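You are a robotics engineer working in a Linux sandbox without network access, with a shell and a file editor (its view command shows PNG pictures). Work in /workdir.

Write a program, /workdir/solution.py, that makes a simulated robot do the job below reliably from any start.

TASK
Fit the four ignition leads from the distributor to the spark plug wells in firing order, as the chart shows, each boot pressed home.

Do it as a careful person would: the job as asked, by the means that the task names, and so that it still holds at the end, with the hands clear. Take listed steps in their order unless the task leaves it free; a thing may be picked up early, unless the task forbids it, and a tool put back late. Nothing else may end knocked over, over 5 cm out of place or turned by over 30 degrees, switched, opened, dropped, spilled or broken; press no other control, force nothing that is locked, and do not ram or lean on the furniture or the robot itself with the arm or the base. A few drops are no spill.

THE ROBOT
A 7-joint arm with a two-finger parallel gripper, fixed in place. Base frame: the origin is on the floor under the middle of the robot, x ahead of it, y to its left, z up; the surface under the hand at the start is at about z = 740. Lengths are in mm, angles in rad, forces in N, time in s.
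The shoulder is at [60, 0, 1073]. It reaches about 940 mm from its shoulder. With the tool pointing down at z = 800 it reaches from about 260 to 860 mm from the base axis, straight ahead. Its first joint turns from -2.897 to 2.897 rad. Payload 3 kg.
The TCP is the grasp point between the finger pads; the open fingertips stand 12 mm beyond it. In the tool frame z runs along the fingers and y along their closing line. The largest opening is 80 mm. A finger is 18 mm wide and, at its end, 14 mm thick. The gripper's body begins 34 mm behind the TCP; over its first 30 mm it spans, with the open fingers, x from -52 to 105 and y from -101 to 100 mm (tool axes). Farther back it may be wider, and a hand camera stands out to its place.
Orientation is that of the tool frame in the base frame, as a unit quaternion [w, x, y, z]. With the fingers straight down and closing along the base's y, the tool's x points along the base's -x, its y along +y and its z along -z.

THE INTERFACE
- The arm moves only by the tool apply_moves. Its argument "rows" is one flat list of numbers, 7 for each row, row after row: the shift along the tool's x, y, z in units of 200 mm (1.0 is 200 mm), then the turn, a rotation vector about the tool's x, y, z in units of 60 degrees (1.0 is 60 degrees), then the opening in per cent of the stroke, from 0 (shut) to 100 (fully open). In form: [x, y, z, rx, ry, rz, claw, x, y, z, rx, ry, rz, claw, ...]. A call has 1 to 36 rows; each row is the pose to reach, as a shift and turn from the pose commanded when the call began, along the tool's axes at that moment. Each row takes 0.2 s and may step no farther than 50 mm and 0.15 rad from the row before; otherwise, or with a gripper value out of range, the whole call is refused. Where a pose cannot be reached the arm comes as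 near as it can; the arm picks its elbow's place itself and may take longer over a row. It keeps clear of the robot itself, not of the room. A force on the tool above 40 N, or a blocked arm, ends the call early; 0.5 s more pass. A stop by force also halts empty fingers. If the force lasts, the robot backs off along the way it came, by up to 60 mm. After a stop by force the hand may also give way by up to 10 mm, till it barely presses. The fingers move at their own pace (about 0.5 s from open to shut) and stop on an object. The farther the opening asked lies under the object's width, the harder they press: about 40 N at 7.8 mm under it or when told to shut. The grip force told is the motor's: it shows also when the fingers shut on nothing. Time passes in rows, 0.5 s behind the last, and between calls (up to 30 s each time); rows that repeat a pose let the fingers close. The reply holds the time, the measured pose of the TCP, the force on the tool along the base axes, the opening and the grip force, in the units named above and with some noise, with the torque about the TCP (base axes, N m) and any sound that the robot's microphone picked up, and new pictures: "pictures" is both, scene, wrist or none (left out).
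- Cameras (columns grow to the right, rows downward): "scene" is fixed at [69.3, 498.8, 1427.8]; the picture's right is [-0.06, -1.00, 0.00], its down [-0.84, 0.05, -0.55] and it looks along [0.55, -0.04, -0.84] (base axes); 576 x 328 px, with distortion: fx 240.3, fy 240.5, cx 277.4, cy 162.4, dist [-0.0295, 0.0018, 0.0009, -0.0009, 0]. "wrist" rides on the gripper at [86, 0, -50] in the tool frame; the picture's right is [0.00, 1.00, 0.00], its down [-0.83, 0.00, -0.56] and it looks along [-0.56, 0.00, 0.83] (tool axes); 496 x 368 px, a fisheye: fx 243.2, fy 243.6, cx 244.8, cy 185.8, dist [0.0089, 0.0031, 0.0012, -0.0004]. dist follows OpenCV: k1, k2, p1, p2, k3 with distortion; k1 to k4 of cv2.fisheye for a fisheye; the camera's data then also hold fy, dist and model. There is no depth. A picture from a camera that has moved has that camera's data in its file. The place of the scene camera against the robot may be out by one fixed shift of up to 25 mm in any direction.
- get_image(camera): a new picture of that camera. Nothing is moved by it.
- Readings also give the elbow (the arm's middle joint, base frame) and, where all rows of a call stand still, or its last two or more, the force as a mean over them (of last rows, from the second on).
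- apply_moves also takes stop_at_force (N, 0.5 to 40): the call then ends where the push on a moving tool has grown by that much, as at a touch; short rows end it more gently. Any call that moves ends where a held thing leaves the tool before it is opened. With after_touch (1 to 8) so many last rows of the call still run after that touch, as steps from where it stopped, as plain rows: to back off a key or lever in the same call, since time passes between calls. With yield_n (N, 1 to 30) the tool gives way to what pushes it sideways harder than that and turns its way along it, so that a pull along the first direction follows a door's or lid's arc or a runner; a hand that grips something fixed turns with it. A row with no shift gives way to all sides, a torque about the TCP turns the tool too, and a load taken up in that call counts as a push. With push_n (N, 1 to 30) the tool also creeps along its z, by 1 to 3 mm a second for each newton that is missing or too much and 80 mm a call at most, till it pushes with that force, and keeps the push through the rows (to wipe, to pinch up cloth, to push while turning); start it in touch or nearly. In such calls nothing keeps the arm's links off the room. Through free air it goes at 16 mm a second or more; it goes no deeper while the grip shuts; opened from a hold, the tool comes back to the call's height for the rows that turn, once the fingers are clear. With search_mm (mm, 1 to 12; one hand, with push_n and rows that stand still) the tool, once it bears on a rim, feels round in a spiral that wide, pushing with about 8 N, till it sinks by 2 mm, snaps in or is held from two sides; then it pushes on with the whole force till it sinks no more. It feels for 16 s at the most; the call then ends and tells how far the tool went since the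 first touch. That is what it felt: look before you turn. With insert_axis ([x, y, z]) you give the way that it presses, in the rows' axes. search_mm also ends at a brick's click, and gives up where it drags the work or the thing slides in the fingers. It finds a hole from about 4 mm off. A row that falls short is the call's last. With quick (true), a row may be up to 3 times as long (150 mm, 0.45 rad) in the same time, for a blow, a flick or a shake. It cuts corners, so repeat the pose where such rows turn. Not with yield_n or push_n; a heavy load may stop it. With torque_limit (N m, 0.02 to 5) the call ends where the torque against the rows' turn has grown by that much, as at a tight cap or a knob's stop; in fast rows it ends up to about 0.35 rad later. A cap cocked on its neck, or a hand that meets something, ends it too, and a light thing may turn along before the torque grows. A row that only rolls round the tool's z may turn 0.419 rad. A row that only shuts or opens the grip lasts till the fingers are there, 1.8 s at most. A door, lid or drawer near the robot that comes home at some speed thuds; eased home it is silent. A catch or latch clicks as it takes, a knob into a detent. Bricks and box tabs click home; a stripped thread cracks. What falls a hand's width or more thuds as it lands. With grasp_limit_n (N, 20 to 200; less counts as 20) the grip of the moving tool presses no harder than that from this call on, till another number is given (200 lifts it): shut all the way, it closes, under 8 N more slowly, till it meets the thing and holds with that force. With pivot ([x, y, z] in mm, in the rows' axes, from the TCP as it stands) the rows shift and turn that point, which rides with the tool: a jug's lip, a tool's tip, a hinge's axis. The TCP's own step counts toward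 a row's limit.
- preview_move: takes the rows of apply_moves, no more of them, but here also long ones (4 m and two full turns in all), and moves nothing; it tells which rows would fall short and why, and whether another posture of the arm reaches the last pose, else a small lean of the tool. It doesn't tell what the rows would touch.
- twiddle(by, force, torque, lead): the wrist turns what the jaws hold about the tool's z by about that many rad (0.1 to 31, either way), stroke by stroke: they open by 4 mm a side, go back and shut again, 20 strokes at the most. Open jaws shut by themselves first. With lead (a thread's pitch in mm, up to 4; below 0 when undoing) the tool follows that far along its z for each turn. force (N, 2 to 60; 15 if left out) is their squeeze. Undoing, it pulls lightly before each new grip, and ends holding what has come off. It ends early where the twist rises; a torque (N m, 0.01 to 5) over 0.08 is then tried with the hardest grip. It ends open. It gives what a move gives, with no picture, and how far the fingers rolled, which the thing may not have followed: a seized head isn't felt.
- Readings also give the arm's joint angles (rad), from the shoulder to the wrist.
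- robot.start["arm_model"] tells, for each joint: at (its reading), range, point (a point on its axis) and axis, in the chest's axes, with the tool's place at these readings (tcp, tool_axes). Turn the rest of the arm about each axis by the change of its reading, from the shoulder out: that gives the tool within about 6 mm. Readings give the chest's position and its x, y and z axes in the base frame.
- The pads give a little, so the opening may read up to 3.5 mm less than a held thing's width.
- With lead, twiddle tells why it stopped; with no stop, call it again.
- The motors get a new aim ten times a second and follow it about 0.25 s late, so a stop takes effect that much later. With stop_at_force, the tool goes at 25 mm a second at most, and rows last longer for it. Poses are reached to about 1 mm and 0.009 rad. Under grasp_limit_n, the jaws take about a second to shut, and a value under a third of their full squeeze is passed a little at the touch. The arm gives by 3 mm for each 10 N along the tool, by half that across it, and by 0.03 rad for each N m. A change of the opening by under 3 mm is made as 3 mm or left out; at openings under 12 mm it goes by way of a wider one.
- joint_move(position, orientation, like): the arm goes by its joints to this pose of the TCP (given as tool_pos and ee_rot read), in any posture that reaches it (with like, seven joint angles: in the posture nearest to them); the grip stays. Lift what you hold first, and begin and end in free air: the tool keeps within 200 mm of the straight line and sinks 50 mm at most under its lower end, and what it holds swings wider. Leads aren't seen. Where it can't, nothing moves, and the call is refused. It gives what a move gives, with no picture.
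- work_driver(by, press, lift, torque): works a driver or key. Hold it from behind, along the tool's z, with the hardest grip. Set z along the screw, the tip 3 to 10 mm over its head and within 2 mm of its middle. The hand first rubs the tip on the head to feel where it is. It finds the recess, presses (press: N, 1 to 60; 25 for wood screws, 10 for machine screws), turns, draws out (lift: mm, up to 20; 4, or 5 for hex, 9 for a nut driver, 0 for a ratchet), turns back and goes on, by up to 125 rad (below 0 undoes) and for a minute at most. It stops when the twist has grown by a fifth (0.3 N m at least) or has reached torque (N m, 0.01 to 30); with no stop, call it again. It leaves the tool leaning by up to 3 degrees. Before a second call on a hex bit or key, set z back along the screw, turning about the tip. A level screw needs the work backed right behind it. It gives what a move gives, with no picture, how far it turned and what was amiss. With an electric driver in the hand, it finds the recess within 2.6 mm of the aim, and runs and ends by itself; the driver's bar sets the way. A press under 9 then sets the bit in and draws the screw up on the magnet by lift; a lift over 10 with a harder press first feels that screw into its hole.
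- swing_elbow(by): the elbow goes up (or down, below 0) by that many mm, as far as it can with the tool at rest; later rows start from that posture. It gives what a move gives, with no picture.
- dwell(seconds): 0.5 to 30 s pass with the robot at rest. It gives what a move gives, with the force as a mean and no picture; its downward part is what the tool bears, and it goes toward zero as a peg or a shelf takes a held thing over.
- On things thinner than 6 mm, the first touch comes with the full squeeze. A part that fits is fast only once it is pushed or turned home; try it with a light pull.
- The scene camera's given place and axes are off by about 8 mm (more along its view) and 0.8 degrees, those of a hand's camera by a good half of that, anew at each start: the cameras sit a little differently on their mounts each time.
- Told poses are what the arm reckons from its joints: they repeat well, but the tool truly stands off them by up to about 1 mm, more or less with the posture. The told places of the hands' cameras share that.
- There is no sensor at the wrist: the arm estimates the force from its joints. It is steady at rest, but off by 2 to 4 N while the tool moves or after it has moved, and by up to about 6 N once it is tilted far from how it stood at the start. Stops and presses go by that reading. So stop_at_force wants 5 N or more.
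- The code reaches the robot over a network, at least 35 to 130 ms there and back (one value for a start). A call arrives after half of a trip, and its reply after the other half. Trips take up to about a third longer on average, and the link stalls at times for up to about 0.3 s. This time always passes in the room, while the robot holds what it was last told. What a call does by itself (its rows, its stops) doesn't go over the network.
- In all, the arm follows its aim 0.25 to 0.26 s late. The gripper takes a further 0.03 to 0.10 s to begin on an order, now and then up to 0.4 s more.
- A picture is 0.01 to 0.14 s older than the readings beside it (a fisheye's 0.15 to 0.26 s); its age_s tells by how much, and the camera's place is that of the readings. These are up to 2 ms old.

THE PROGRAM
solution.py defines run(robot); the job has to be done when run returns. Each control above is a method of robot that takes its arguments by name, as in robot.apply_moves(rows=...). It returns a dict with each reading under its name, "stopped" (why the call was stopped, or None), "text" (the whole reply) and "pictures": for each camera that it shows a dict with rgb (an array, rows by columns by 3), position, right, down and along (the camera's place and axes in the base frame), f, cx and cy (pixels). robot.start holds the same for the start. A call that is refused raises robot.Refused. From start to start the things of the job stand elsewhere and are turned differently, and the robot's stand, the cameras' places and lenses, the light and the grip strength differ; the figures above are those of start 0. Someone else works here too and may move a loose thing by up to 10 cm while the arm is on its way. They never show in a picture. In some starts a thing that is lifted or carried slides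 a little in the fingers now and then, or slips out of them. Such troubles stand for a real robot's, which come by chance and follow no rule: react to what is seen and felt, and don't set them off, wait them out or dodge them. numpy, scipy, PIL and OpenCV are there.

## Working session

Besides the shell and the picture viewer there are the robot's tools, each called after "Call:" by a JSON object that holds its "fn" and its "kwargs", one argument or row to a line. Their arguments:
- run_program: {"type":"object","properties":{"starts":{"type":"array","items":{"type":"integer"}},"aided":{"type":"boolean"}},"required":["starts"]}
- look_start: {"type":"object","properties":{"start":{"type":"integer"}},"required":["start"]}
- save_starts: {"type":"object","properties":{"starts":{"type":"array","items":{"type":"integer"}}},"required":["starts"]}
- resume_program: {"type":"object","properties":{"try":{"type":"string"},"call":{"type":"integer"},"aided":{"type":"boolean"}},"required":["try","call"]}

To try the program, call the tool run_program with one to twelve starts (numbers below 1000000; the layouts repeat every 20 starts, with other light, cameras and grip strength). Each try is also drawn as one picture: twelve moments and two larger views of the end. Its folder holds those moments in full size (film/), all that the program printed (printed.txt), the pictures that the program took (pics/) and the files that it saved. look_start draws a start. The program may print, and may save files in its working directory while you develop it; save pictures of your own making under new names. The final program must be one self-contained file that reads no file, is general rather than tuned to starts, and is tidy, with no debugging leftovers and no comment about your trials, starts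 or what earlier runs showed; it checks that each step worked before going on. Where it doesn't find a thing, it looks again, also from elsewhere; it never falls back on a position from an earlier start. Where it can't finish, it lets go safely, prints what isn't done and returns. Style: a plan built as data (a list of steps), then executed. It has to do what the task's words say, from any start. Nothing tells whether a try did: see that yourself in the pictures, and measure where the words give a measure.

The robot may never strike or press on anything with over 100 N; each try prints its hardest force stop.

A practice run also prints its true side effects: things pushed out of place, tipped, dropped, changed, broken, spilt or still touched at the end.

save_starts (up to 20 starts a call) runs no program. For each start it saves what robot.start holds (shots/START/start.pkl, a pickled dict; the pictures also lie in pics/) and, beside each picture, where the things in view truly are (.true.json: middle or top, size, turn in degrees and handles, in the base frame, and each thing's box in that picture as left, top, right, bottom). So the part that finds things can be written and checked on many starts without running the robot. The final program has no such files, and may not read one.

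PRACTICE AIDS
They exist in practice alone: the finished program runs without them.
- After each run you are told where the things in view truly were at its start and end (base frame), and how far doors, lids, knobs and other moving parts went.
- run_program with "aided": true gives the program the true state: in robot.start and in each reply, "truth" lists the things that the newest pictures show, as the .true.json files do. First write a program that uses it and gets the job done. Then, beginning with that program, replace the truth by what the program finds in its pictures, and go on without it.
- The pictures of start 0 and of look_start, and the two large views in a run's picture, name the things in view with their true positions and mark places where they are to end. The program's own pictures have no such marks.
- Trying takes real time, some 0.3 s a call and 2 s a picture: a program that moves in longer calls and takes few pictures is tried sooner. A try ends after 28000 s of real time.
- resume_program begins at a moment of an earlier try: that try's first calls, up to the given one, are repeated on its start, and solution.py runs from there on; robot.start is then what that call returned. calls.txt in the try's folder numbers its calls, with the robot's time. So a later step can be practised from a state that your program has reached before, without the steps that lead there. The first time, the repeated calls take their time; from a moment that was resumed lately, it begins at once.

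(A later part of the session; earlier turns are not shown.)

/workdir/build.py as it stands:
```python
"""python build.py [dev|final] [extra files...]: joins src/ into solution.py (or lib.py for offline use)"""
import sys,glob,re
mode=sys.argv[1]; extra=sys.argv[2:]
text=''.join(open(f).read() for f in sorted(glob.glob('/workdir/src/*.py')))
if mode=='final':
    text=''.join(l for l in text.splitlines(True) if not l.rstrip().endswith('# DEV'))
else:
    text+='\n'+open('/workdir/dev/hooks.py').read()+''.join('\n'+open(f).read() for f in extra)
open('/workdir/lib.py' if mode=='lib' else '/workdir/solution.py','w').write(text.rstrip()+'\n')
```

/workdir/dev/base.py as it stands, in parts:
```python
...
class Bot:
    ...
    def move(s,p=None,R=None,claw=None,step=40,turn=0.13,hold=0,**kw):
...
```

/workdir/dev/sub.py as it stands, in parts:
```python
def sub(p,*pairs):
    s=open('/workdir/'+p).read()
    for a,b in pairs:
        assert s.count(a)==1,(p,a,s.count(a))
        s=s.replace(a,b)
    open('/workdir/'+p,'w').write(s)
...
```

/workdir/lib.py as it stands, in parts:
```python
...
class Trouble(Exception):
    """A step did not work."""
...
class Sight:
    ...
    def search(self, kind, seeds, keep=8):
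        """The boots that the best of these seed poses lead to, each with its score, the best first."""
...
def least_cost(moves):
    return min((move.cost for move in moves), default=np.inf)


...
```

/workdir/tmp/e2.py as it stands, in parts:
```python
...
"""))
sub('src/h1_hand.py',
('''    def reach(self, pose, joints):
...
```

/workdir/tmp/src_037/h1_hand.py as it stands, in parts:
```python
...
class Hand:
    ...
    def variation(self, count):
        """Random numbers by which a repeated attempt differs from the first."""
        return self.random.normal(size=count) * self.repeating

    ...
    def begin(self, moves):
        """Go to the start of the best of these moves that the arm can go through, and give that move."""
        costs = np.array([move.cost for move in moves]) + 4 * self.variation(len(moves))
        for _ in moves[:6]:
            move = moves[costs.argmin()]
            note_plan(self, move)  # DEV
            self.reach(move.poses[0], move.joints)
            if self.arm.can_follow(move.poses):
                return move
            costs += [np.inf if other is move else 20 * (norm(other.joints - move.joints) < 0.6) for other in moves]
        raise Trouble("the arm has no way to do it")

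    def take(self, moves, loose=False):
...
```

```bash
cd /workdir && cat src/e_room.py && cat src/h2_scout.py
```

```text
# ---------------------------------------------------------------- room for the hand

CAMERA_PLACE = np.array([86.0, 0.0, -50.0])
CAMERA_SIGHT = unit([-0.56, 0.0, 0.83])
FOREARM_RADIUS = 75.0


def balls(radius, *ticks):
    centres = lattice(*ticks)
    return np.column_stack([centres, np.full(len(centres), float(radius))])


def hand_balls(opening):
    """Balls (x, y, z, radius in the tool frame) that fill the fingers, and those that fill the rest."""
    sides = np.array([-1, 1])
    gap = opening / 2
    fingers = [balls(4, (-5.5, 5.5), np.outer(sides, [gap + 4, gap + 10]).ravel(), (-3, 8.5)),
               balls(6, (-4, 4), sides * (gap + 15), [-12]),
               balls(6, (-4.5, 4.5), sides * (gap + 21), [-25]),
               balls(10, [0], sides * (gap + 14), [-21])]
    body = [balls(12, (-10, 10), span(-92, 92, 23), [-45]),
            balls(27, [0], span(-78, 78, 26), (-62, -90)),
            balls(10, (-30, -44), (-10, 10), (-58, -82)),
            balls(25, [98], [0], [-67]),
            balls(16, [68], [0], [-84]), balls(16, [44], [0], [-96]),
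            balls(48, [0], [0], (-135, -170)), balls(72, [0], [0], (-215, -260))]
    return np.concatenate(fingers), np.concatenate(body)


def post_distance(points, top, radius):
    """The distance to an upright cylinder that ends at this top."""
    side, above = norm(points[..., :2] - top[:2]) - radius, points[..., 2] - top[2]
    return np.hypot(np.maximum(side, 0), np.maximum(above, 0)) + np.minimum(np.maximum(side, above), 0)


class Room:
    """What the hand must not strike: table, engine and chart, and what it should not brush: the leads."""

    def __init__(self):
        self.engine = self.sockets = self.chart = self.chart_half_width = self.off_table = None
        self.seats = {}  # (a lead's number, kind) -> the boot as it sits when home
        self.fitted = {}  # number -> the lead, once one of its boots is in its seat
        self.loose = []
        self.missed = []  # the latest poses, for taking or seating a boot, that came to nothing

    def place(self, engine, chart=None):
        """Note where the engine stands; until the chart is found, all the room behind the engine counts as taken."""
        self.engine = engine
        self.chart = chart or Frame(engine.world([0, 165, -COVER_HEIGHT]), engine.azimuth)
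        self.chart_half_width = 212.0 if chart else 330.0

    @property
    def leads(self):
        return [*self.fitted.values(), *self.loose]

    def is_home(self, number, kind):
        return number in self.fitted and self.fitted[number].boots.get(kind) is self.seats[number, kind]

    def is_entered(self, number, kind):
        boot, mouth = self.fitted[number].boots.get(kind), self.seats[number, kind].shoulder
        return boot is not None and norm((boot.tip - mouth)[:2]) < 3 and boot.tip[2] < mouth[2] - 1.5

    def burial(self, lead):
        """How much a loose lead lies under others; below 0 for one that lies on the engine."""
        under = sum(lead.lies_under(other) for other in self.loose if other is not lead)
        return 60 * under - max(lead.line[:, 2].max() - self.table - 15, 0)

    def misgivings(self, places, axes):
        """A price for those poses that are like one that came to nothing."""
        return sum((norm(places - place) < 25) * (15 + 30 * (axes[..., 2] @ tried[:, 2] > 0.8))
                   for place, tried in self.missed)

    @property
    def table(self):
        return self.engine.origin[2] - COVER_HEIGHT

    def map_table(self, sight):
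        """Note the places round the engine where the green table top does not show."""
        ticks = span(-720, 720, 16), span(-400, 400, 16)
        places = self.engine.world(lattice(*ticks, [-COVER_HEIGHT]))
        top = (sight.vote("green", places, 0.05) > 0.4) | (self.engine_distance(places) < 40)
        top = ndimage.binary_closing(top.reshape(len(ticks[0]), -1), iterations=3)
        self.off_table = places[~ndimage.binary_fill_holes(top).ravel()]

    def table_margin(self, points):
        return cKDTree(self.off_table[:, :2]).query(points[..., :2])[0]

    def engine_distance(self, points):
        local = self.engine.local(points)
        return np.min([box_distance(local, (-159, -46, -80), (159, 46, 0)),
                       box_distance(local, (-164, -54, -80), (164, 51, -22)),
                       box_distance(local, (-186, -73, -80), (186, 172, -58)),
                       box_distance(local, (-52, 98, -80), (0, 138, -12)),
                       post_distance(local, np.array([0, 118, 10]), 42),
                       post_distance(np.abs(local - [0, 118, -80]), np.array([20, 20, 107]), 11)], 0)

    def chart_distance(self, points):
        u, v, z = np.moveaxis(self.chart.local(points), -1, 0)
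        face = z * np.sin(CHART_LEAN) - v * np.cos(CHART_LEAN)
        return np.max([face, np.abs(u) - self.chart_half_width, z - 270, v - 210], 0) - 6

    def solid_distance(self, points):
        return np.min([points[..., 2] - self.table, self.engine_distance(points), self.chart_distance(points)], 0)

    def body_gap(self, places, axes):
        """The gap between the hand's body and anything solid, at each of these poses."""
        return clearance(self.solid_distance, places, axes, hand_balls(0)[1])

    def boot_distance(self, but=None):
        """Tells the distance to the boots and to the roots of their cables, which yield only a few mm."""
        boots = [boot for lead in self.leads for boot in lead.boots.values() if boot is not but]
        roots = [np.column_stack([boot.at(span(-60, -40, 5)), np.full(5, -4)]) for boot in boots]
        return ball_distance([boot.balls() for boot in boots] + roots)

    def cable_distance(self, but=None):
        return ball_distance([lead.cable_balls() for lead in self.leads if lead is not but])

    def any_distance(self):
        parts = self.solid_distance, self.boot_distance(), self.cable_distance()
        return lambda points: np.min([distance(points) for distance in parts], 0)


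def ball_distance(groups):
    """A function that gives the distance from points to the nearest of these balls, up to about 120 mm."""
    spheres = np.concatenate(groups + [np.zeros((1, 4))])
    tree, radii = cKDTree(spheres[:, :3]), np.append(spheres[:, 3], 0)

    def distance(points):
        gaps, nearest = tree.query(points, distance_upper_bound=120)
        return np.minimum(gaps, 120) - radii[nearest]

    return distance


def carried(places, axes, points):
    """Tool-frame points at each of many poses."""
    return places[:, None] + points[:, :3] @ axes.transpose(0, 2, 1)


def clearance(distance, places, axes, parts):
    """The least gap between these balls and what the distance function describes, at each pose."""
    return (distance(carried(places, axes, parts)) - parts[:, 3]).min(1)



# ---------------------------------------------------------------- looking

# Each sight is a target and the place to see it from, in the engine frame.
TABLE_SIGHTS = (((-380, 30, -60), (-380, -90, 220)), ((-330, 30, -60), (-170, -40, 230)), ((0, -20, 0), (0, -130, 330)),
                ((330, 30, -60), (170, -40, 230)), ((380, 30, -60), (380, -90, 220)))
ENGINE_SIGHTS = (((20, 40, 70), (190, -110, 250)), ((0, 50, 70), (0, -130, 330)),
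                 ((-20, 40, 70), (-190, -110, 250)), ((0, 70, 70), (0, 70, 380)))
# These are given as the hand's heading and tilt in degrees, and the camera's distance.
MEASURING_SIGHTS = ((-70, -10, 220), (-90, 20, 230), (0, -40, 190), (60, 0, 210), (90, 20, 230), (130, -25, 200))
HOME_WITHIN = 3.0  # a boot that seems to stand farther out of its seat is not home


class Scout:
    """Takes the wrist camera round and keeps what is known of the room up to date."""

    def __init__(self, hand):
        self.hand, self.arm, self.room, self.planner = hand, hand.arm, hand.room, hand.planner
        self.engine_views = []
        self.pops = 0  # how many had been heard when the seated boots were last looked at

    def look(self, target, eye, axes=None):
        """A view of a target from near this eye point, in a list; none if there is no such place."""
        for pose, joints in self.planner.viewpoints(target, eye + 25 * self.hand.variation(3), axes):
            self.hand.reach(pose, joints)
            if self.arm.opening < 80:
                self.arm.set_jaws(80)
            return [self.arm.photo()]
        return []

    def look_round(self, sights):
        sights = self.room.engine.world(sights)
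        backward = norm(sights[-1, 1] - self.arm.pose[0]) < norm(sights[0, 1] - self.arm.pose[0])
        return [view for sight in sights[::-1 if backward else 1] for view in self.look(*sight)]

    def look_closely(self, target, spread=1.1):
        toward = azimuth_of(self.arm.kinematics.shoulder - target)
        eyes = target + 130 * level(toward + np.array([-spread, spread])) + 150 * UP
        return [view for eye in eyes for view in self.look(target, eye)]

    def engine_guesses(self):
        """Places where the engine may stand: in both cameras' pictures, then as the hand's camera goes round."""
        arm, kinematics = self.arm, self.arm.kinematics
        guesses = [spot_engine(arm.photo(camera)) for camera in ("wrist", "scene")]
        yield from sorted(guesses, key=lambda guess: -guess[1])
        for bearing in span(-90, 90, 45) * DEG + 0.2 * self.hand.variation(1):
            place = at_height(kinematics.shoulder + 420 * level(bearing), TABLE_Z + HIGH + 30)
            arm.travel(self.planner.through(arm.pose, (place, lean(bearing, -0.2))))
            yield spot_engine(arm.photo())

    def find_engine(self):
        for guess, score in self.engine_guesses():
            if score > 0.3:
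                self.room.place(guess)
                for view in self.look_round([((0, 40, 0), (0, -20, 350))]):
                    engine, score = spot_engine(view)
                    note("engine", score)  # DEV
                    if score > 0.65:
                        self.arm.gains = white_balance(view, engine)
                        return self.room.place(engine)
        raise Trouble("the engine is not in sight")

    def measure_engine(self):
        room, views = self.room, []
        target = room.engine.world([0, 40, 10])
        for heading, tilt, distance in MEASURING_SIGHTS:
            axes = lean(room.engine.azimuth + heading * DEG, tilt * DEG)
            views += self.look(target, target - distance * axes @ CAMERA_SIGHT, axes)
        views += self.look_round([((0, 140, 0), (0, -30, 300))])
        self.arm.mount, engine, room.sockets = calibrate(views, room.engine)
        room.place(engine, spot_chart(views, engine))
        self.engine_views = views

    def read_wiring(self):
        room, chart = self.room, self.room.chart
        views = self.engine_views
        views += self.look(chart.world([0, 30, 60]), chart.world([0, -230, 270]), lean(chart.azimuth, 15 * DEG))
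        wells, towers = room.sockets[:4], room.sockets[4:]
        first = collared_tower(views, towers)
        for number, cylinder in enumerate(read_chart(views, chart)):
            room.seats[number, PLUG] = Boot(PLUG, wells[cylinder - 1], -UP)
            room.seats[number, PIN] = Boot(PIN, towers[(first + number) % 4], -UP)

    def sight_of_free_boots(self, views, known):
        return Sight([view.without([boot.corners() for boot in known]) for view in views], self.room.engine)

    def places_on_engine(self):
        places = self.room.engine.world(lattice(span(-300, 300, 6), span(-180, 240, 6), span(-62, 82, 6)))
        return places[self.room.engine_distance(places) > 4]

    def survey_table(self):
        """Find the loose leads: on the table or, if one is missing there, on the engine. Gives the views."""
        room = self.room
        fitted = [boot for lead in room.fitted.values() for boot in lead.boots.values()]
        views = self.look_round(TABLE_SIGHTS)
        room.map_table(Sight(views, room.engine))
        places = room.engine.world(lattice(span(-680, 680, 5), span(-330, 330, 5), [-60]))
        places = places[room.engine_distance(places) > 0]
        room.loose = self.sight_of_free_boots(views, fitted).leads_among(places)
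        if len(room.leads) < 4:
            views += self.look_round(ENGINE_SIGHTS)
            places = np.concatenate([places, self.places_on_engine()])
            room.loose = self.sight_of_free_boots(views, fitted).leads_among(places)
        note("  loose", ["".join(kind.name[0] for kind in lead.boots) + str(lead.side) for lead in room.loose]); note_state(self, "loose")  # DEV
        if not room.loose:
            raise Trouble("no loose lead is in sight")
        return views

    def study(self, lead, target, views):
        """Look closely at a place on a loose lead, and bring the lead's shape up to date."""
        sight = Sight(views + self.look_closely(target), self.room.engine)
        for kind, boot in lead.boots.items():
            boot, score = sight.search(kind, boot.row[None])[0]
            if score < 0.4:
                raise Trouble("the lead is no longer where it was")
            lead.boots[kind] = sight.laid_flat(sight.refine(boot))
            if kind is PLUG: note_truth("study", lead.boots[kind])  # DEV
        sight.traced(lead)

    def watch_leads(self):
        """Look over the engine: see how deep each boot sits in its seat, and find those that are in none."""
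        room = self.room
        views = self.look_round(ENGINE_SIGHTS)
        for number, lead in room.fitted.items():
            views += [view for kind, boot in lead.boots.items() if not room.is_home(number, kind)
                      for view in self.look_closely(boot.tail)]
        sight = Sight(views, room.engine)
        entered = {number: self.in_seat(sight, number, PLUG) + self.in_seat(sight, number, PIN)
                   for number in room.fitted}
        self.pops = self.arm.heard["pop"]
        for number, boots in entered.items():
            lead = room.fitted[number]
            if len(boots) == 1:
                boots = boots + self.free_end(views, sum(entered.values(), []), lead, boots[0])
            if boots:
                lead.boots = {boot.kind: boot for boot in boots}
                sight.traced(lead)
            else:
                room.loose.append(room.fitted.pop(number))
        note_state(self, "watch")  # DEV

    def in_seat(self, sight, number, kind):
        """A boot that was put into its seat, in a list, as it shows now; none if it isn't there.

        One that has snapped is home until a pop is heard. Else it must not stand out, and must have been pressed hard.
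        """
        room, lead, seat = self.room, self.room.fitted[number], self.room.seats[number, kind]
        if room.is_home(number, kind) and self.arm.heard["pop"] == self.pops and sight.presence(seat) > 0.5:
            return [seat]
        if room.is_entered(number, kind):
            firm = room.is_home(number, kind) or lead.presses[kind] > 1
            for rise in (sight.standout(seat, room.boot_distance(but=lead.boots[kind])), 0):
                if sight.presence(seat.raised(rise)) > 1:
                    return [seat if firm and rise < HOME_WITHIN else seat.raised(max(rise, HOME_WITHIN))]
        return []

    def free_end(self, views, seated, lead, anchor):
        """The boot at the other end of the cable from this seated one, in a list; none if it doesn't show clearly."""
        room, kind = self.room, other_kind(anchor.kind)
        known = ball_distance([boot.balls() for other in room.loose for boot in other.boots.values()])
        places = self.places_on_engine()
        places = places[known(places) > 0]
        watched = lead.boots.get(kind, anchor).tail
        for reach, enough in ((130, 0.4), (CABLE_LENGTH, 0.3), (CABLE_LENGTH, LEAST_SUPPORT)):
            sight, whole = self.sight_of_free_boots(views, seated), Sight(views, room.engine)
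            found = [whole.traced(Lead({anchor.kind: anchor, kind: boot}))
                     for boot in sight.boots_among(places[norm(places - anchor.tail) < reach], [kind])]
            best = max(found, key=lambda one: one.support + sight.clearness(one.boots[kind]) / 2, default=None)
            boot = best.boots[kind] if best and best.support > LEAST_SUPPORT else None
            note("  free", [round(one.support, 2) for one in found], *([room.engine.local(boot.tip).round(), sight.is_clear(boot)] if boot else []))  # DEV
            if boot and (sight.is_clear(boot) or best.support > enough) and norm(boot.tail - watched) < 60:
                note_truth("free", boot)  # DEV
                return [boot]
            lead.line = best.line if boot else whole.trace(anchor)
            watched = lead.line[-1]
            views += self.look_closely(watched, self.hand.random.uniform(0.5, 2))
        return []
```

```bash
cd /workdir && for r in 029 030 036 037; do grep -h -A1 "^preview" runs/${r}_start*/printed.txt runs/${r}_start*/notes.txt 2>/dev/null | grep -c "^preview"; done; ls runs/037_start180; cat dev/nt.sh; cat dev/s.py
```

```text
46
16
49
37
calls.txt
film
film.png
notes.txt
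pics
pics.pkl
printed.txt
solution.py
state.pkl
#!/bin/bash
# nt.sh 026_85 t0 t1 [q]: raw notes between two times
f=runs/${1/_/_start}/notes.txt
awk -v a=$2 -v b=$3 '$1=="mv"{t=$2} t>=a&&t<=b' $f | if [ -z "$4" ]; then sed 's/ q \[[^]]*\]//'; else cat; fi | sed 's/  */ /g; s/stopped in row/row/; s/: the force on the tool changed by as much as was asked; the commanded p[a-z]*/ touch/; s/ seat the .*boot$//' | cut -c1-200
"""s.py RUN starts: one line per step attempt"""
import sys,re
for s in sys.argv[2:]:
    d=f'/workdir/runs/{sys.argv[1]}_start{s}/'; out=[]; tries=0
    for l in open(d+'notes.txt'):
        w=l.replace('[',' ').replace(']',' ').split()
        if not w: continue
        if w[0]=='try': tries+=1; continue
        if tries and w[0] not in('mv','pic'): out.append(f'd{tries}'); tries=0
        if w[0]=='STEP':
            name={'first':'1','second':'2','third':'3','fourth':'4'}.get(w[3],w[1]+' ')+(w[5][0].upper() if w[1]=='seat' else '')
            if w[1] in('find','measure','read') and w[-2]=='0': continue
            out.append(('\n' if w[-2]=='0' and name[1]=='P' else '| ')+name+('' if w[-2]=='0' else '.'+w[-2])+'@'+w[-1].split('.')[0])
        elif w[0]=='move': out.append(f'c{float(w[2]):.0f}a{w[4]}')
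        elif w[0]=='press': out.append(f'p{float(w[3]):.0f}')
        elif w[0]=='ready' and float(w[1])<0.6: out.append('ready'+w[1])
        elif w[0]=='TROUBLE': out.append('!'+' '.join(w[1:])[:60].replace('the ',''))
        elif w[0]=='refused' or w[0]=='preview': out.append(w[0][:4])
        elif w[0]=='free' : out.append('f'+(lambda m:'('+','.join(x.rstrip('.') for x in m.group(1).split())+')' if m and (abs(float(m.group(1).split()[1]))>36 or abs(float(m.group(1).split()[2]))>8) else '')(re.search(r'\[([-\d. ]+)\] (True|False)',l)))
        elif w[:2]==['NB','costs']: out+=[f'T{float(w[2]):.0f}/R{float(w[3]):.0f}']*(float(w[2])>90)
        elif w[0]=='NB': out.append(w[1].upper())
        elif w[0]=='truth' and sum(float(x)**2 for x in w[3:6])>9: out.append(f'{w[1]}err{sum(float(x)**2 for x in w[3:6])**.5:.0f}')
        elif w[0]=='mv':
            m=re.search(r'limit at (\d+)',l)
            if m: out.append('F'+m.group(1))
            if 'HEARD' in l and w[-1]!='snap': out.append(w[-1].upper())
    print('==',s,open(d+'printed.txt').read().strip().split('\n')[-1][:80],' '.join(out))
```

```bash
cd /workdir && cat > dev/pv.py <<'E'
import glob,re,sys
for d in sorted(x for r in sys.argv[1:] for x in glob.glob(f'/workdir/runs/{r}_start*')):
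    seq=[];step=''
    def flush():
        if len(seq)>1 and any(isinstance(x,str) for x in seq):
            cs=[x for x in seq if not isinstance(x,str)]
            if cs and (max(cs)-cs[0]>12 or len(cs)>3): print(d.split('/')[-1],step,' '.join(x if isinstance(x,str) else f'c{x:.0f}' for x in seq))
        seq.clear()
    last=None
    for l in open(d+'/notes.txt'):
        w=l.split()
        if not w: continue
        if w[0]=='STEP': flush(); step=w[3][:3]+(w[5][0] if len(w)>5 else '')
        elif w[0]=='move':
            if last!='p': flush()
            seq.append(float(w[2])); last='m'
        elif w[0]=='preview' and last=='m':
            m=re.search(r'short by ([\d.]+) mm and ([\d.]+)',l); n=len(l.split('(')[0].split(','))
            seq.append(f'[{n}r {m.group(1)}mm]' if m else '[?]'); last='p'
        elif w[0] in('pic','try','ready'): last=None
    flush()
E
python dev/pv.py 029 030 036 037
```

```text
036_start167 fird c24 [7r 19.0mm] c25 [7r 20.0mm] c25 [20r 20.0mm] c65
037_start180 foup c46 [8r 8.0mm] c48 [6r 4.0mm] c136
037_start180 foud c175 [?] c183 [?] c201
```

```bash
cd /workdir && python - <<'E'
import sys; sys.path.insert(0,'/workdir/dev')
from sub import *
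sub('src/h1_hand.py',
("""        costs = np.array([move.cost for move in moves]) + 4 * self.variation(len(moves))
""","""        moves = [move for move in moves if move.cost < least_cost(moves) + 50]
        costs = np.array([move.cost for move in moves]) + 4 * self.variation(len(moves))
"""),
("""        raise Trouble("the arm has no way to do it")
""","""        self.room.missed += [move.path[end] for move in moves[:1] for end in (0, -1)]
        raise Trouble("the arm has no way to do it")
"""))
E
python build.py lib; ls runs | grep -E "^0(29|3[0-9])_" | tr '\n' ' ' | sed 's/_start/_/g'; cat dev/k4.py; for x in "029 127" "030 140" "036 160 167" "037 187" "029 120" "030 147"; do python dev/s.py $x 2>/dev/null | grep -E "^==|^4P" | cut -c1-330; done
```

```text
029_120 029_121 029_123 029_124 029_127 029_129 029_131 029_132 029_134 029_135 029_137 029_139 030_140 030_141 030_142 030_144 030_145 030_146 030_147 030_148 030_150 030_151 030_152 030_153 031_147 032_147 033_147 034_147 035_151 036_160 036_161 036_163 036_164 036_166 036_167 036_169 036_171 036_172 036_173 036_174 036_179 037_180 037_181 037_184 037_186 037_187 037_189 037_191 037_192 037_193 037_195 037_197 037_198 """k4.py names: for the second lead: deliveries by physical heading; seatings at its tower by heading"""
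from rp import *
lib.note=lambda *a:None
def side(job,held,axes): return int(round(wrap(azimuth_of(-(axes@hand_side(held.axis)))-job.room.engine.azimuth)/DEG/15)*15)
def al(h): return round(np.arctan2(h.axis[0],h.axis[2])/DEG)
num=int(sys.argv[1])
for name in sys.argv[2:]:
    S=[S for S in states(name) if S['tag']=='loose' and len(job_of(name,S).room.fitted)==num]
    first=min(s['n'] for s in states(name) if s['tag']=='watch' and len(job_of(name,s).room.fitted)>num)
    job=job_of(name,[s for s in S if s['n']<first][-1]); room=job.room; P=job.planner
    lead=[l for l in room.loose if l.is_relaxed][0]
    def show(tag,items):
        T={}
        for k,c,x in items:
            if k not in T or c<T[k][0]: T[k]=(c,x)
        print(name,tag,' '.join(f'h{k}:{c:.0f}/{x}' for k,(c,x) in sorted(T.items()) if c<130))
    H=holds_at(PLUG,WELL_ANGLES)
    show('land',[(side(job,o.held,o.pose[1]),o.cost,al(o.held)) for o,s in P.landings(num,H,lead)])
    show('deliv',[(side(job,m.held,m.path[-1][1]),m.cost,al(m.held)) for m in P.deliveries(num,H,lead)])
    show('seat',[(side(job,o.held,o.pose[1]),o.cost+STANDING_ANGLES[al(o.held)],al(o.held)) for o in P.seatings(room.seats[num,PIN],standing_holds(PIN))])
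== 127 All four leads are fitted. 
4P@1653 c39a90 c7a90 c4a40 c27a40 d4 p5 p-1 | 4D@1874 f T99/R28 c28a50 THUD !boot is not home yet | 4D.1@1990 f(-94,-48,67) f(-94,-48,66) c20a50 d1 p0 | check @2133 | stand @2149
== 140 All four leads are fitted. 
4P@829 studyerr3 c39a90 c2a90 c39a90 c1a90 c7a40 c45a40 helderr3 d4 p-0 | 4D@1101 f f(-99,-116,-69) c33a-60 d6 p0 | check @1261 | stand @1275
== 160 All four leads are fitted. refu refu refu refu 
4P@1472 c12a-70 c39a-70 d2 p6 p3 p3 p-0 p2 !boot is not home yet | 4P.1@1602 f c52a-75 p6 p4 p4 p-0 p1 !boot is not home yet | 4P.2@1730 f c113a30 refu refu refu refu prev c119a30 refu refu refu refu prev c122a-75 refu refu refu p0 | 4D@1882 f(1,-37,1) c16a50 d1 p-0 | check @1988 | stand @2003
== 167 All four leads are fitted. refu refu refu refu 
4P@1097 c39a90 c8a90 c11a40 c39a40 d2 p4 p-1 | 4D@1311 f c14a50 helderr5 d4 p0 | check @1439 | stand @1454
== 187 All four leads are fitted. 
4P@1041 c39a90 c8a90 c12a-70 c27a-70 d5 p-0 | 4D@1268 f(-5,-37,0) c46a60 d1 p-1 | check @1379 | stand @1394
== 120 All four leads are fitted. 
4P@1088 c4a40 c21a40 d4 p-0 | 4D@1204 f c83a-75 d2 p-0 | check @1341 | stand @1356
== 147 All four leads are fitted. 
4P@885 c39a90 c8a90 c12a-70 ready0.58 c29a-70 d2 p6 p5 p4 p1 p2 !boot is not home yet | 4P.1@1130 f(-7,-39,1) c65a-40 p5 p5 p5 p2 p4 !boot is not home yet | 4P.2@1254 f(-8,-39,0) c101a-40 p5 p5 p4 p3 p4 SNAG !boot is not home yet | 4P.3@1389 f(-8,-39,1) c113a-75 p1 | 4D@1483 f(-9,-40,-0) c32a60 d6 p-0 | check @1609 | stand @1624
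```

```bash
cd /workdir && python build.py dev && cp -r src tmp/src_038 && python -c "import ast;ast.parse(open('solution.py').read())"
```

```text
(no output)
```

Call:
{"fn": "run_program", "kwargs": {
  "starts": [211,231,212,232,201,221,204,224,200,207,209,208],
  "aided": true
}}

```text
start 211: the program ran to its end; ended at 1520 s after 660 calls; force stops 0; side effects: none; picture: runs/038_start211/film.png
truly, at the start (base frame, mm): ignition lead middle [159.0, 812.0, 744.0]; spark plug boot middle [44.0, 811.0, 749.0], turned -78.0 degrees; distributor boot middle [60.0, 767.0, 748.0], turned -78.0 degrees; ignition lead middle [254.0, 749.0, 744.0]; spark plug boot middle [161.0, 680.0, 749.0], turned -42.0 degrees; distributor boot middle [200.0, 654.0, 748.0], turned -42.0 degrees; ignition lead middle [684.0, 447.0, 744.0]; spark plug boot middle [591.0, 380.0, 749.0], turned -43.0 degrees; distributor boot middle [626.0, 356.0, 748.0], turned -46.0 degrees; ignition lead middle [648.0, 321.0, 744.0]; spark plug boot middle [551.0, 258.0, 749.0], turned -47.0 degrees; distributor boot middle [588.0, 230.0, 748.0], turned -45.0 degrees
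truly, at the end (base frame, mm): ignition lead middle [422.0, 563.0, 936.0]; spark plug boot middle [414.0, 512.0, 813.0], turned -37.0 degrees; distributor boot middle [441.0, 624.0, 846.0], turned 144.0 degrees; ignition lead middle [454.0, 548.0, 924.0]; spark plug boot middle [472.0, 454.0, 813.0], turned 83.0 degrees; distributor boot middle [469.0, 652.0, 846.0], turned 59.0 degrees; ignition lead middle [417.0, 592.0, 931.0]; spark plug boot middle [356.0, 570.0, 813.0], turned -38.0 degrees; distributor boot middle [497.0, 624.0, 846.0], turned 60.0 degrees; ignition lead middle [361.0, 635.0, 874.0]; spark plug boot middle [298.0, 628.0, 813.0], turned -39.0 degrees; distributor boot middle [468.0, 596.0, 846.0], turned 13.0 degrees
seat the second lead's distributor boot: the boot is not home yet
seat the second lead's distributor boot: the boot is not home yet
seat the third lead's distributor boot: the boot is not home yet
All four leads are fitted.

start 231: the program ran to its end; ended at 1688 s after 705 calls; force stops 0; side effects: none; picture: runs/038_start231/film.png
truly, at the start (base frame, mm): ignition lead middle [159.0, 812.0, 744.0]; spark plug boot middle [44.0, 811.0, 749.0], turned -78.0 degrees; distributor boot middle [60.0, 767.0, 748.0], turned -78.0 degrees; ignition lead middle [254.0, 749.0, 744.0]; spark plug boot middle [161.0, 680.0, 749.0], turned -42.0 degrees; distributor boot middle [200.0, 654.0, 748.0], turned -42.0 degrees; ignition lead middle [684.0, 447.0, 744.0]; spark plug boot middle [591.0, 380.0, 749.0], turned -43.0 degrees; distributor boot middle [626.0, 356.0, 748.0], turned -46.0 degrees; ignition lead middle [648.0, 321.0, 744.0]; spark plug boot middle [551.0, 258.0, 749.0], turned -47.0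 degrees; distributor boot middle [588.0, 230.0, 748.0], turned -45.0 degrees
truly, at the end (base frame, mm): ignition lead middle [427.0, 562.0, 935.0]; spark plug boot middle [414.0, 512.0, 813.0], turned -33.0 degrees; distributor boot middle [441.0, 624.0, 846.0], turned 117.0 degrees; ignition lead middle [423.0, 587.0, 932.0]; spark plug boot middle [356.0, 570.0, 813.0], turned 137.0 degrees; distributor boot middle [497.0, 625.0, 846.0], turned -119.0 degrees; ignition lead middle [458.0, 548.0, 924.0]; spark plug boot middle [472.0, 454.0, 813.0], turned 89.0 degrees; distributor boot middle [469.0, 652.0, 846.0], turned 41.0 degrees; ignition lead middle [389.0, 647.0, 867.0]; spark plug boot middle [298.0, 628.0, 813.0], turned -29.0 degrees; distributor boot middle [469.0, 596.0, 846.0], turned 12.0 degrees
seat the second lead's distributor boot: the boot is not home yet
seat the third lead's distributor boot: the boot is not home yet
seat the third lead's distributor boot: the boot is not home yet
All four leads are fitted.

start 212: the program ran to its end; ended at 1341 s after 533 calls; force stops 0; side effects: none; picture: runs/038_start212/film.png
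truly, at the start (base frame, mm): ignition lead middle [183.0, 780.0, 744.0]; spark plug boot middle [91.0, 710.0, 749.0], turned -42.0 degrees; distributor boot middle [130.0, 684.0, 748.0], turned -41.0 degrees; ignition lead middle [222.0, 712.0, 744.0]; spark plug boot middle [154.0, 618.0, 749.0], turned -24.0 degrees; distributor boot middle [199.0, 606.0, 748.0], turned -24.0 degrees; ignition lead middle [760.0, 364.0, 749.0]; spark plug boot middle [645.0, 353.0, 750.0], turned -74.0 degrees; distributor boot middle [664.0, 314.0, 749.0], turned -75.0 degrees; ignition lead middle [779.0, 355.0, 744.0]; spark plug boot middle [716.0, 253.0, 749.0], turned -21.0 degrees; distributor boot middle [784.0, 246.0, 748.0], turned -12.0 degrees
truly, at the end (base frame, mm): ignition lead middle [454.0, 530.0, 935.0]; spark plug boot middle [450.0, 477.0, 813.0], turned -57.0 degrees; distributor boot middle [476.0, 589.0, 846.0], turned 134.0 degrees; ignition lead middle [413.0, 602.0, 886.0]; spark plug boot middle [334.0, 593.0, 813.0], turned -52.0 degrees; distributor boot middle [504.0, 561.0, 846.0], turned -17.0 degrees; ignition lead middle [510.0, 531.0, 852.0]; spark plug boot middle [508.0, 419.0, 813.0], turned 80.0 degrees; distributor boot middle [505.0, 617.0, 846.0], turned -144.0 degrees; ignition lead middle [451.0, 560.0, 931.0]; spark plug boot middle [392.0, 535.0, 813.0], turned -45.0 degrees; distributor boot middle [532.0, 589.0, 846.0], turned 73.0 degrees
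seat the second lead's distributor boot: the boot is not home yet
seat the fourth lead's distributor boot: the boot found no way in
All four leads are fitted.

start 232: the program ran to its end; ended at 1210 s after 505 calls; force stops 2, the hardest at 42 N; side effects: none; picture: runs/038_start232/film.png
truly, at the start (base frame, mm): ignition lead middle [183.0, 780.0, 744.0]; spark plug boot middle [91.0, 710.0, 749.0], turned -42.0 degrees; distributor boot middle [130.0, 684.0, 748.0], turned -41.0 degrees; ignition lead middle [222.0, 712.0, 744.0]; spark plug boot middle [154.0, 618.0, 749.0], turned -24.0 degrees; distributor boot middle [199.0, 606.0, 748.0], turned -24.0 degrees; ignition lead middle [760.0, 364.0, 749.0]; spark plug boot middle [645.0, 353.0, 750.0], turned -74.0 degrees; distributor boot middle [664.0, 314.0, 749.0], turned -75.0 degrees; ignition lead middle [779.0, 355.0, 744.0]; spark plug boot middle [716.0, 253.0, 749.0], turned -21.0 degrees; distributor boot middle [784.0, 246.0, 748.0], turned -12.0 degrees
truly, at the end (base frame, mm): ignition lead middle [450.0, 529.0, 934.0]; spark plug boot middle [450.0, 477.0, 813.0], turned -59.0 degrees; distributor boot middle [476.0, 589.0, 846.0], turned 169.0 degrees; ignition lead middle [399.0, 609.0, 874.0]; spark plug boot middle [334.0, 593.0, 813.0], turned -49.0 degrees; distributor boot middle [504.0, 561.0, 846.0], turned -14.0 degrees; ignition lead middle [503.0, 532.0, 857.0]; spark plug boot middle [508.0, 419.0, 813.0], turned 77.0 degrees; distributor boot middle [504.0, 618.0, 846.0], turned -139.0 degrees; ignition lead middle [449.0, 581.0, 927.0]; spark plug boot middle [392.0, 535.0, 813.0], turned -52.0 degrees; distributor boot middle [533.0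, 589.0, 846.0], turned 12.0 degrees
seat the fourth lead's distributor boot: the boot is not home yet
All four leads are fitted.

start 201: the program ran to its end; ended at 1084 s after 439 calls; force stops 0; side effects: none; picture: runs/038_start201/film.png
truly, at the start (base frame, mm): ignition lead middle [161.0, 797.0, 747.0]; spark plug boot middle [63.0, 737.0, 757.0], turned -49.0 degrees; distributor boot middle [94.0, 713.0, 749.0], turned -50.0 degrees; ignition lead middle [106.0, 744.0, 745.0]; spark plug boot middle [55.0, 642.0, 749.0], turned -14.0 degrees; distributor boot middle [100.0, 635.0, 748.0], turned -16.0 degrees; ignition lead middle [513.0, 353.0, 744.0]; spark plug boot middle [439.0, 262.0, 749.0], turned -21.0 degrees; distributor boot middle [484.0, 252.0, 748.0], turned -21.0 degrees; ignition lead middle [680.0, 330.0, 744.0]; spark plug boot middle [627.0, 228.0, 749.0], turned -16.0 degrees; distributor boot middle [673.0, 222.0, 748.0], turned -16.0 degrees
truly, at the end (base frame, mm): ignition lead middle [382.0, 535.0, 930.0]; spark plug boot middle [379.0, 477.0, 813.0], turned -76.0 degrees; distributor boot middle [406.0, 589.0, 846.0], turned 6.0 degrees; ignition lead middle [427.0, 512.0, 925.0]; spark plug boot middle [437.0, 419.0, 814.0], turned 77.0 degrees; distributor boot middle [433.0, 617.0, 846.0], turned 71.0 degrees; ignition lead middle [384.0, 575.0, 931.0]; spark plug boot middle [321.0, 535.0, 813.0], turned -60.0 degrees; distributor boot middle [462.0, 589.0, 846.0], turned 20.0 degrees; ignition lead middle [340.0, 586.0, 931.0]; spark plug boot middle [263.0, 592.0, 813.0], turned -20.0 degrees; distributor boot middle [433.0, 561.0, 846.0], turned 31.0 degrees
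All four leads are fitted.

start 221: the program ran to its end; ended at 1054 s after 434 calls; force stops 0; side effects: none; picture: runs/038_start221/film.png
truly, at the start (base frame, mm): ignition lead middle [161.0, 797.0, 747.0]; spark plug boot middle [63.0, 737.0, 757.0], turned -49.0 degrees; distributor boot middle [94.0, 713.0, 749.0], turned -50.0 degrees; ignition lead middle [106.0, 744.0, 745.0]; spark plug boot middle [55.0, 642.0, 749.0], turned -14.0 degrees; distributor boot middle [100.0, 635.0, 748.0], turned -16.0 degrees; ignition lead middle [513.0, 353.0, 744.0]; spark plug boot middle [439.0, 262.0, 749.0], turned -21.0 degrees; distributor boot middle [484.0, 252.0, 748.0], turned -21.0 degrees; ignition lead middle [680.0, 330.0, 744.0]; spark plug boot middle [627.0, 228.0, 749.0], turned -16.0 degrees; distributor boot middle [673.0, 222.0, 748.0], turned -16.0 degrees
truly, at the end (base frame, mm): ignition lead middle [383.0, 534.0, 930.0]; spark plug boot middle [379.0, 477.0, 813.0], turned -74.0 degrees; distributor boot middle [406.0, 589.0, 846.0], turned 5.0 degrees; ignition lead middle [425.0, 512.0, 925.0]; spark plug boot middle [437.0, 419.0, 813.0], turned 74.0 degrees; distributor boot middle [433.0, 617.0, 846.0], turned 68.0 degrees; ignition lead middle [388.0, 566.0, 933.0]; spark plug boot middle [321.0, 535.0, 813.0], turned -67.0 degrees; distributor boot middle [462.0, 589.0, 846.0], turned 28.0 degrees; ignition lead middle [341.0, 581.0, 931.0]; spark plug boot middle [263.0, 592.0, 813.0], turned -29.0 degrees; distributor boot middle [433.0, 561.0, 846.0], turned 7.0 degrees
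All four leads are fitted.

start 204: the program ran to its end; ended at 1159 s after 491 calls; force stops 0; side effects: none; picture: runs/038_start204/film.png
truly, at the start (base frame, mm): ignition lead middle [185.0, 728.0, 744.0]; spark plug boot middle [86.0, 668.0, 749.0], turned -48.0 degrees; distributor boot middle [122.0, 639.0, 748.0], turned -48.0 degrees; ignition lead middle [300.0, 634.0, 744.0]; spark plug boot middle [192.0, 620.0, 749.0], turned -82.0 degrees; distributor boot middle [205.0, 575.0, 748.0], turned -82.0 degrees; ignition lead middle [665.0, 289.0, 744.0]; spark plug boot middle [563.0, 236.0, 749.0], turned -51.0 degrees; distributor boot middle [597.0, 204.0, 748.0], turned -51.0 degrees; ignition lead middle [784.0, 253.0, 744.0]; spark plug boot middle [708.0, 166.0, 749.0], turned -30.0 degrees; distributor boot middle [751.0, 149.0, 748.0], turned -30.0 degrees
truly, at the end (base frame, mm): ignition lead middle [487.0, 503.0, 913.0]; spark plug boot middle [485.0, 441.0, 813.0], turned -68.0 degrees; distributor boot middle [511.0, 554.0, 846.0], turned 112.0 degrees; ignition lead middle [462.0, 578.0, 881.0]; spark plug boot middle [369.0, 557.0, 813.0], turned -128.0 degrees; distributor boot middle [539.0, 525.0, 846.0], turned -89.0 degrees; ignition lead middle [485.0, 536.0, 932.0]; spark plug boot middle [427.0, 499.0, 813.0], turned -44.0 degrees; distributor boot middle [568.0, 554.0, 846.0], turned 77.0 degrees; ignition lead middle [531.0, 478.0, 924.0]; spark plug boot middle [543.0, 383.0, 813.0], turned 74.0 degrees; distributor boot middle [540.0, 582.0, 846.0], turned 28.0 degrees
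seat the second lead's distributor boot: the boot is not home yet
All four leads are fitted.

start 224: the program ran to its end; ended at 1480 s after 641 calls; force stops 0; side effects: none; picture: runs/038_start224/film.png
truly, at the start (base frame, mm): ignition lead middle [185.0, 728.0, 744.0]; spark plug boot middle [86.0, 668.0, 749.0], turned -48.0 degrees; distributor boot middle [122.0, 639.0, 748.0], turned -48.0 degrees; ignition lead middle [300.0, 634.0, 744.0]; spark plug boot middle [192.0, 620.0, 749.0], turned -82.0 degrees; distributor boot middle [205.0, 575.0, 748.0], turned -82.0 degrees; ignition lead middle [665.0, 289.0, 744.0]; spark plug boot middle [563.0, 236.0, 749.0], turned -51.0 degrees; distributor boot middle [597.0, 204.0, 748.0], turned -51.0 degrees; ignition lead middle [784.0, 253.0, 744.0]; spark plug boot middle [708.0, 166.0, 749.0], turned -30.0 degrees; distributor boot middle [751.0, 149.0, 748.0], turned -30.0 degrees
truly, at the end (base frame, mm): ignition lead middle [548.0, 500.0, 860.0]; spark plug boot middle [485.0, 441.0, 813.0], turned -80.0 degrees; distributor boot middle [512.0, 553.0, 846.0], turned 26.0 degrees; ignition lead middle [471.0, 572.0, 871.0]; spark plug boot middle [369.0, 557.0, 813.0], turned -123.0 degrees; distributor boot middle [539.0, 525.0, 846.0], turned -114.0 degrees; ignition lead middle [487.0, 538.0, 932.0]; spark plug boot middle [427.0, 499.0, 813.0], turned -37.0 degrees; distributor boot middle [568.0, 554.0, 846.0], turned 61.0 degrees; ignition lead middle [553.0, 469.0, 900.0]; spark plug boot middle [543.0, 384.0, 813.0], turned 69.0 degrees
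seat the third lead's distributor boot: the boot is not home yet
seat the third lead's distributor boot: something is in the fingers' way
seat the third lead's distributor boot: the boot is not home yet
seat the third lead's distributor boot: the fingers did not close on the distributor boot alone
All four leads are fitted.

start 200: the program ran to its end; ended at 1797 s after 789 calls; force stops 0; side effects: none; picture: runs/038_start200/film.png
truly, at the start (base frame, mm): ignition lead middle [193.0, 645.0, 744.0]; spark plug boot middle [80.0, 620.0, 749.0], turned -66.0 degrees; distributor boot middle [105.0, 581.0, 748.0], turned -67.0 degrees; ignition lead middle [165.0, 548.0, 744.0]; spark plug boot middle [55.0, 512.0, 749.0], turned -60.0 degrees; distributor boot middle [83.0, 475.0, 748.0], turned -60.0 degrees; ignition lead middle [439.0, 231.0, 789.0]; spark plug boot middle [376.0, 167.0, 750.0], turned -38.0 degrees; distributor boot middle [416.0, 143.0, 748.0], turned -38.0 degrees; ignition lead middle [591.0, 43.0, 744.0]; spark plug boot middle [476.0, 47.0, 749.0], turned -81.0 degrees; distributor boot middle [490.0, 3.0, 748.0], turned -81.0 degrees
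truly, at the end (base frame, mm): ignition lead middle [380.0, 389.0, 933.0]; spark plug boot middle [379.0, 335.0, 813.0], turned -30.0 degrees; distributor boot middle [406.0, 448.0, 846.0], turned 55.0 degrees; ignition lead middle [430.0, 368.0, 925.0]; spark plug boot middle [437.0, 277.0, 813.0], turned 115.0 degrees; distributor boot middle [433.0, 476.0, 846.0], turned 106.0 degrees; ignition lead middle [389.0, 403.0, 913.0]; spark plug boot middle [321.0, 393.0, 813.0], turned 103.0 degrees; distributor boot middle [462.0, 448.0, 846.0], turned -113.0 degrees; ignition lead middle [343.0, 419.0, 926.0]; spark plug boot middle [263.0, 451.0, 813.0], turned 58.0 degrees; distributor boot middle [433.0, 419.0, 846.0], turned 28.0 degrees
seat the fourth lead's plug boot: the arm has no way to do it
seat the fourth lead's distributor boot: the arm was stopped: stopped in row 9: the force on the tool changed by as much as was asked; the commanded pose now lies on the row's line, as far along as the tool got
check all boots: a boot had come loose
All four leads are fitted.

start 207: the program ran to its end; ended at 1332 s after 592 calls; force stops 0; side effects: none; picture: runs/038_start207/film.png
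truly, at the start (base frame, mm): ignition lead middle [176.0, 742.0, 744.0]; spark plug boot middle [87.0, 668.0, 749.0], turned -39.0 degrees; distributor boot middle [127.0, 644.0, 748.0], turned -39.0 degrees; ignition lead middle [209.0, 456.0, 790.0]; spark plug boot middle [119.0, 433.0, 750.0], turned -56.0 degrees; distributor boot middle [150.0, 398.0, 748.0], turned -58.0 degrees; ignition lead middle [484.0, 199.0, 744.0]; spark plug boot middle [400.0, 116.0, 749.0], turned -20.0 degrees; distributor boot middle [445.0, 107.0, 748.0], turned -20.0 degrees; ignition lead middle [677.0, 119.0, 744.0]; spark plug boot middle [567.0, 84.0, 749.0], turned -61.0 degrees; distributor boot middle [595.0, 47.0, 748.0], turned -61.0 degrees
truly, at the end (base frame, mm): ignition lead middle [427.0, 368.0, 925.0]; spark plug boot middle [437.0, 277.0, 813.0], turned 110.0 degrees; ignition lead middle [363.0, 399.0, 855.0]; spark plug boot middle [263.0, 451.0, 813.0], turned -17.0 degrees; distributor boot middle [433.0, 419.0, 846.0], turned -30.0 degrees; ignition lead middle [383.0, 442.0, 927.0]; spark plug boot middle [321.0, 393.0, 813.0], turned -29.0 degrees; distributor boot middle [462.0, 448.0, 846.0], turned 45.0 degrees; ignition lead middle [377.0, 388.0, 933.0]; spark plug boot middle [379.0, 335.0, 813.0], turned -20.0 degrees; distributor boot middle [405.0, 448.0, 846.0], turned 79.0 degrees
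All four leads are fitted.

start 209: the program ran to its end; ended at 1308 s after 549 calls; force stops 0; side effects: none; picture: runs/038_start209/film.png
truly, at the start (base frame, mm): ignition lead middle [688.0, -27.0, 744.0]; spark plug boot middle [636.0, 76.0, 749.0], turned -142.0 degrees; distributor boot middle [604.0, 43.0, 748.0], turned -142.0 degrees; ignition lead middle [555.0, -109.0, 744.0]; spark plug boot middle [492.0, -27.0, 749.0], turned -149.0 degrees; distributor boot middle [456.0, -57.0, 748.0], turned -148.0 degrees; ignition lead middle [324.0, -474.0, 744.0]; spark plug boot middle [230.0, -403.0, 749.0], turned -101.0 degrees; distributor boot middle [227.0, -449.0, 748.0], turned -101.0 degrees; ignition lead middle [210.0, -561.0, 744.0]; spark plug boot middle [104.0, -516.0, 749.0], turned -102.0 degrees; distributor boot middle [101.0, -562.0, 748.0], turned -102.0 degrees
truly, at the end (base frame, mm): ignition lead middle [439.0, -362.0, 925.0]; spark plug boot middle [348.0, -366.0, 813.0], turned 24.0 degrees; distributor boot middle [546.0, -363.0, 846.0], turned 13.0 degrees; ignition lead middle [528.0, -263.0, 914.0]; spark plug boot middle [522.0, -193.0, 813.0], turned -113.0 degrees; distributor boot middle [490.0, -362.0, 846.0], turned -121.0 degrees; ignition lead middle [493.0, -319.0, 933.0]; spark plug boot middle [464.0, -250.0, 813.0], turned -143.0 degrees; distributor boot middle [518.0, -391.0, 846.0], turned -34.0 degrees; ignition lead middle [461.0, -295.0, 927.0]; spark plug boot middle [406.0, -308.0, 813.0], turned -121.0 degrees; distributor boot middle [518.0, -335.0, 846.0], turned -29.0 degrees
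seat the fourth lead's distributor boot: the boot is not home yet
All four leads are fitted.

start 208: the program ran to its end; ended at 962 s after 419 calls; force stops 0; side effects: none; picture: runs/038_start208/film.png
truly, at the start (base frame, mm): ignition lead middle [114.0, 622.0, 744.0]; spark plug boot middle [18.0, 558.0, 749.0], turned -45.0 degrees; distributor boot middle [55.0, 530.0, 748.0], turned -45.0 degrees; ignition lead middle [194.0, 525.0, 744.0]; spark plug boot middle [92.0, 472.0, 749.0], turned -51.0 degrees; distributor boot middle [126.0, 440.0, 748.0], turned -51.0 degrees; ignition lead middle [671.0, 233.0, 744.0]; spark plug boot middle [555.0, 233.0, 749.0], turned -78.0 degrees; distributor boot middle [571.0, 189.0, 748.0], turned -78.0 degrees; ignition lead middle [658.0, 48.0, 744.0]; spark plug boot middle [546.0, 21.0, 749.0], turned -65.0 degrees; distributor boot middle [572.0, -18.0, 748.0], turned -65.0 degrees; firing order chart middle [515.0, 658.0, 873.0], turned -55.0 degrees
truly, at the end (base frame, mm): ignition lead middle [444.0, 366.0, 924.0]; spark plug boot middle [437.0, 277.0, 813.0], turned 113.0 degrees; distributor boot middle [433.0, 476.0, 846.0], turned -167.0 degrees; ignition lead middle [380.0, 430.0, 930.0]; spark plug boot middle [321.0, 393.0, 813.0], turned -56.0 degrees; distributor boot middle [462.0, 448.0, 846.0], turned 29.0 degrees; ignition lead middle [377.0, 391.0, 933.0]; spark plug boot middle [379.0, 335.0, 813.0], turned -15.0 degrees; distributor boot middle [406.0, 448.0, 846.0], turned 67.0 degrees; ignition lead middle [337.0, 441.0, 931.0]; spark plug boot middle [263.0, 451.0, 813.0], turned -19.0 degrees; distributor boot middle [433.0, 419.0, 846.0], turned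 37.0 degrees
read the chart: the chart can't be read
All four leads are fitted.
```

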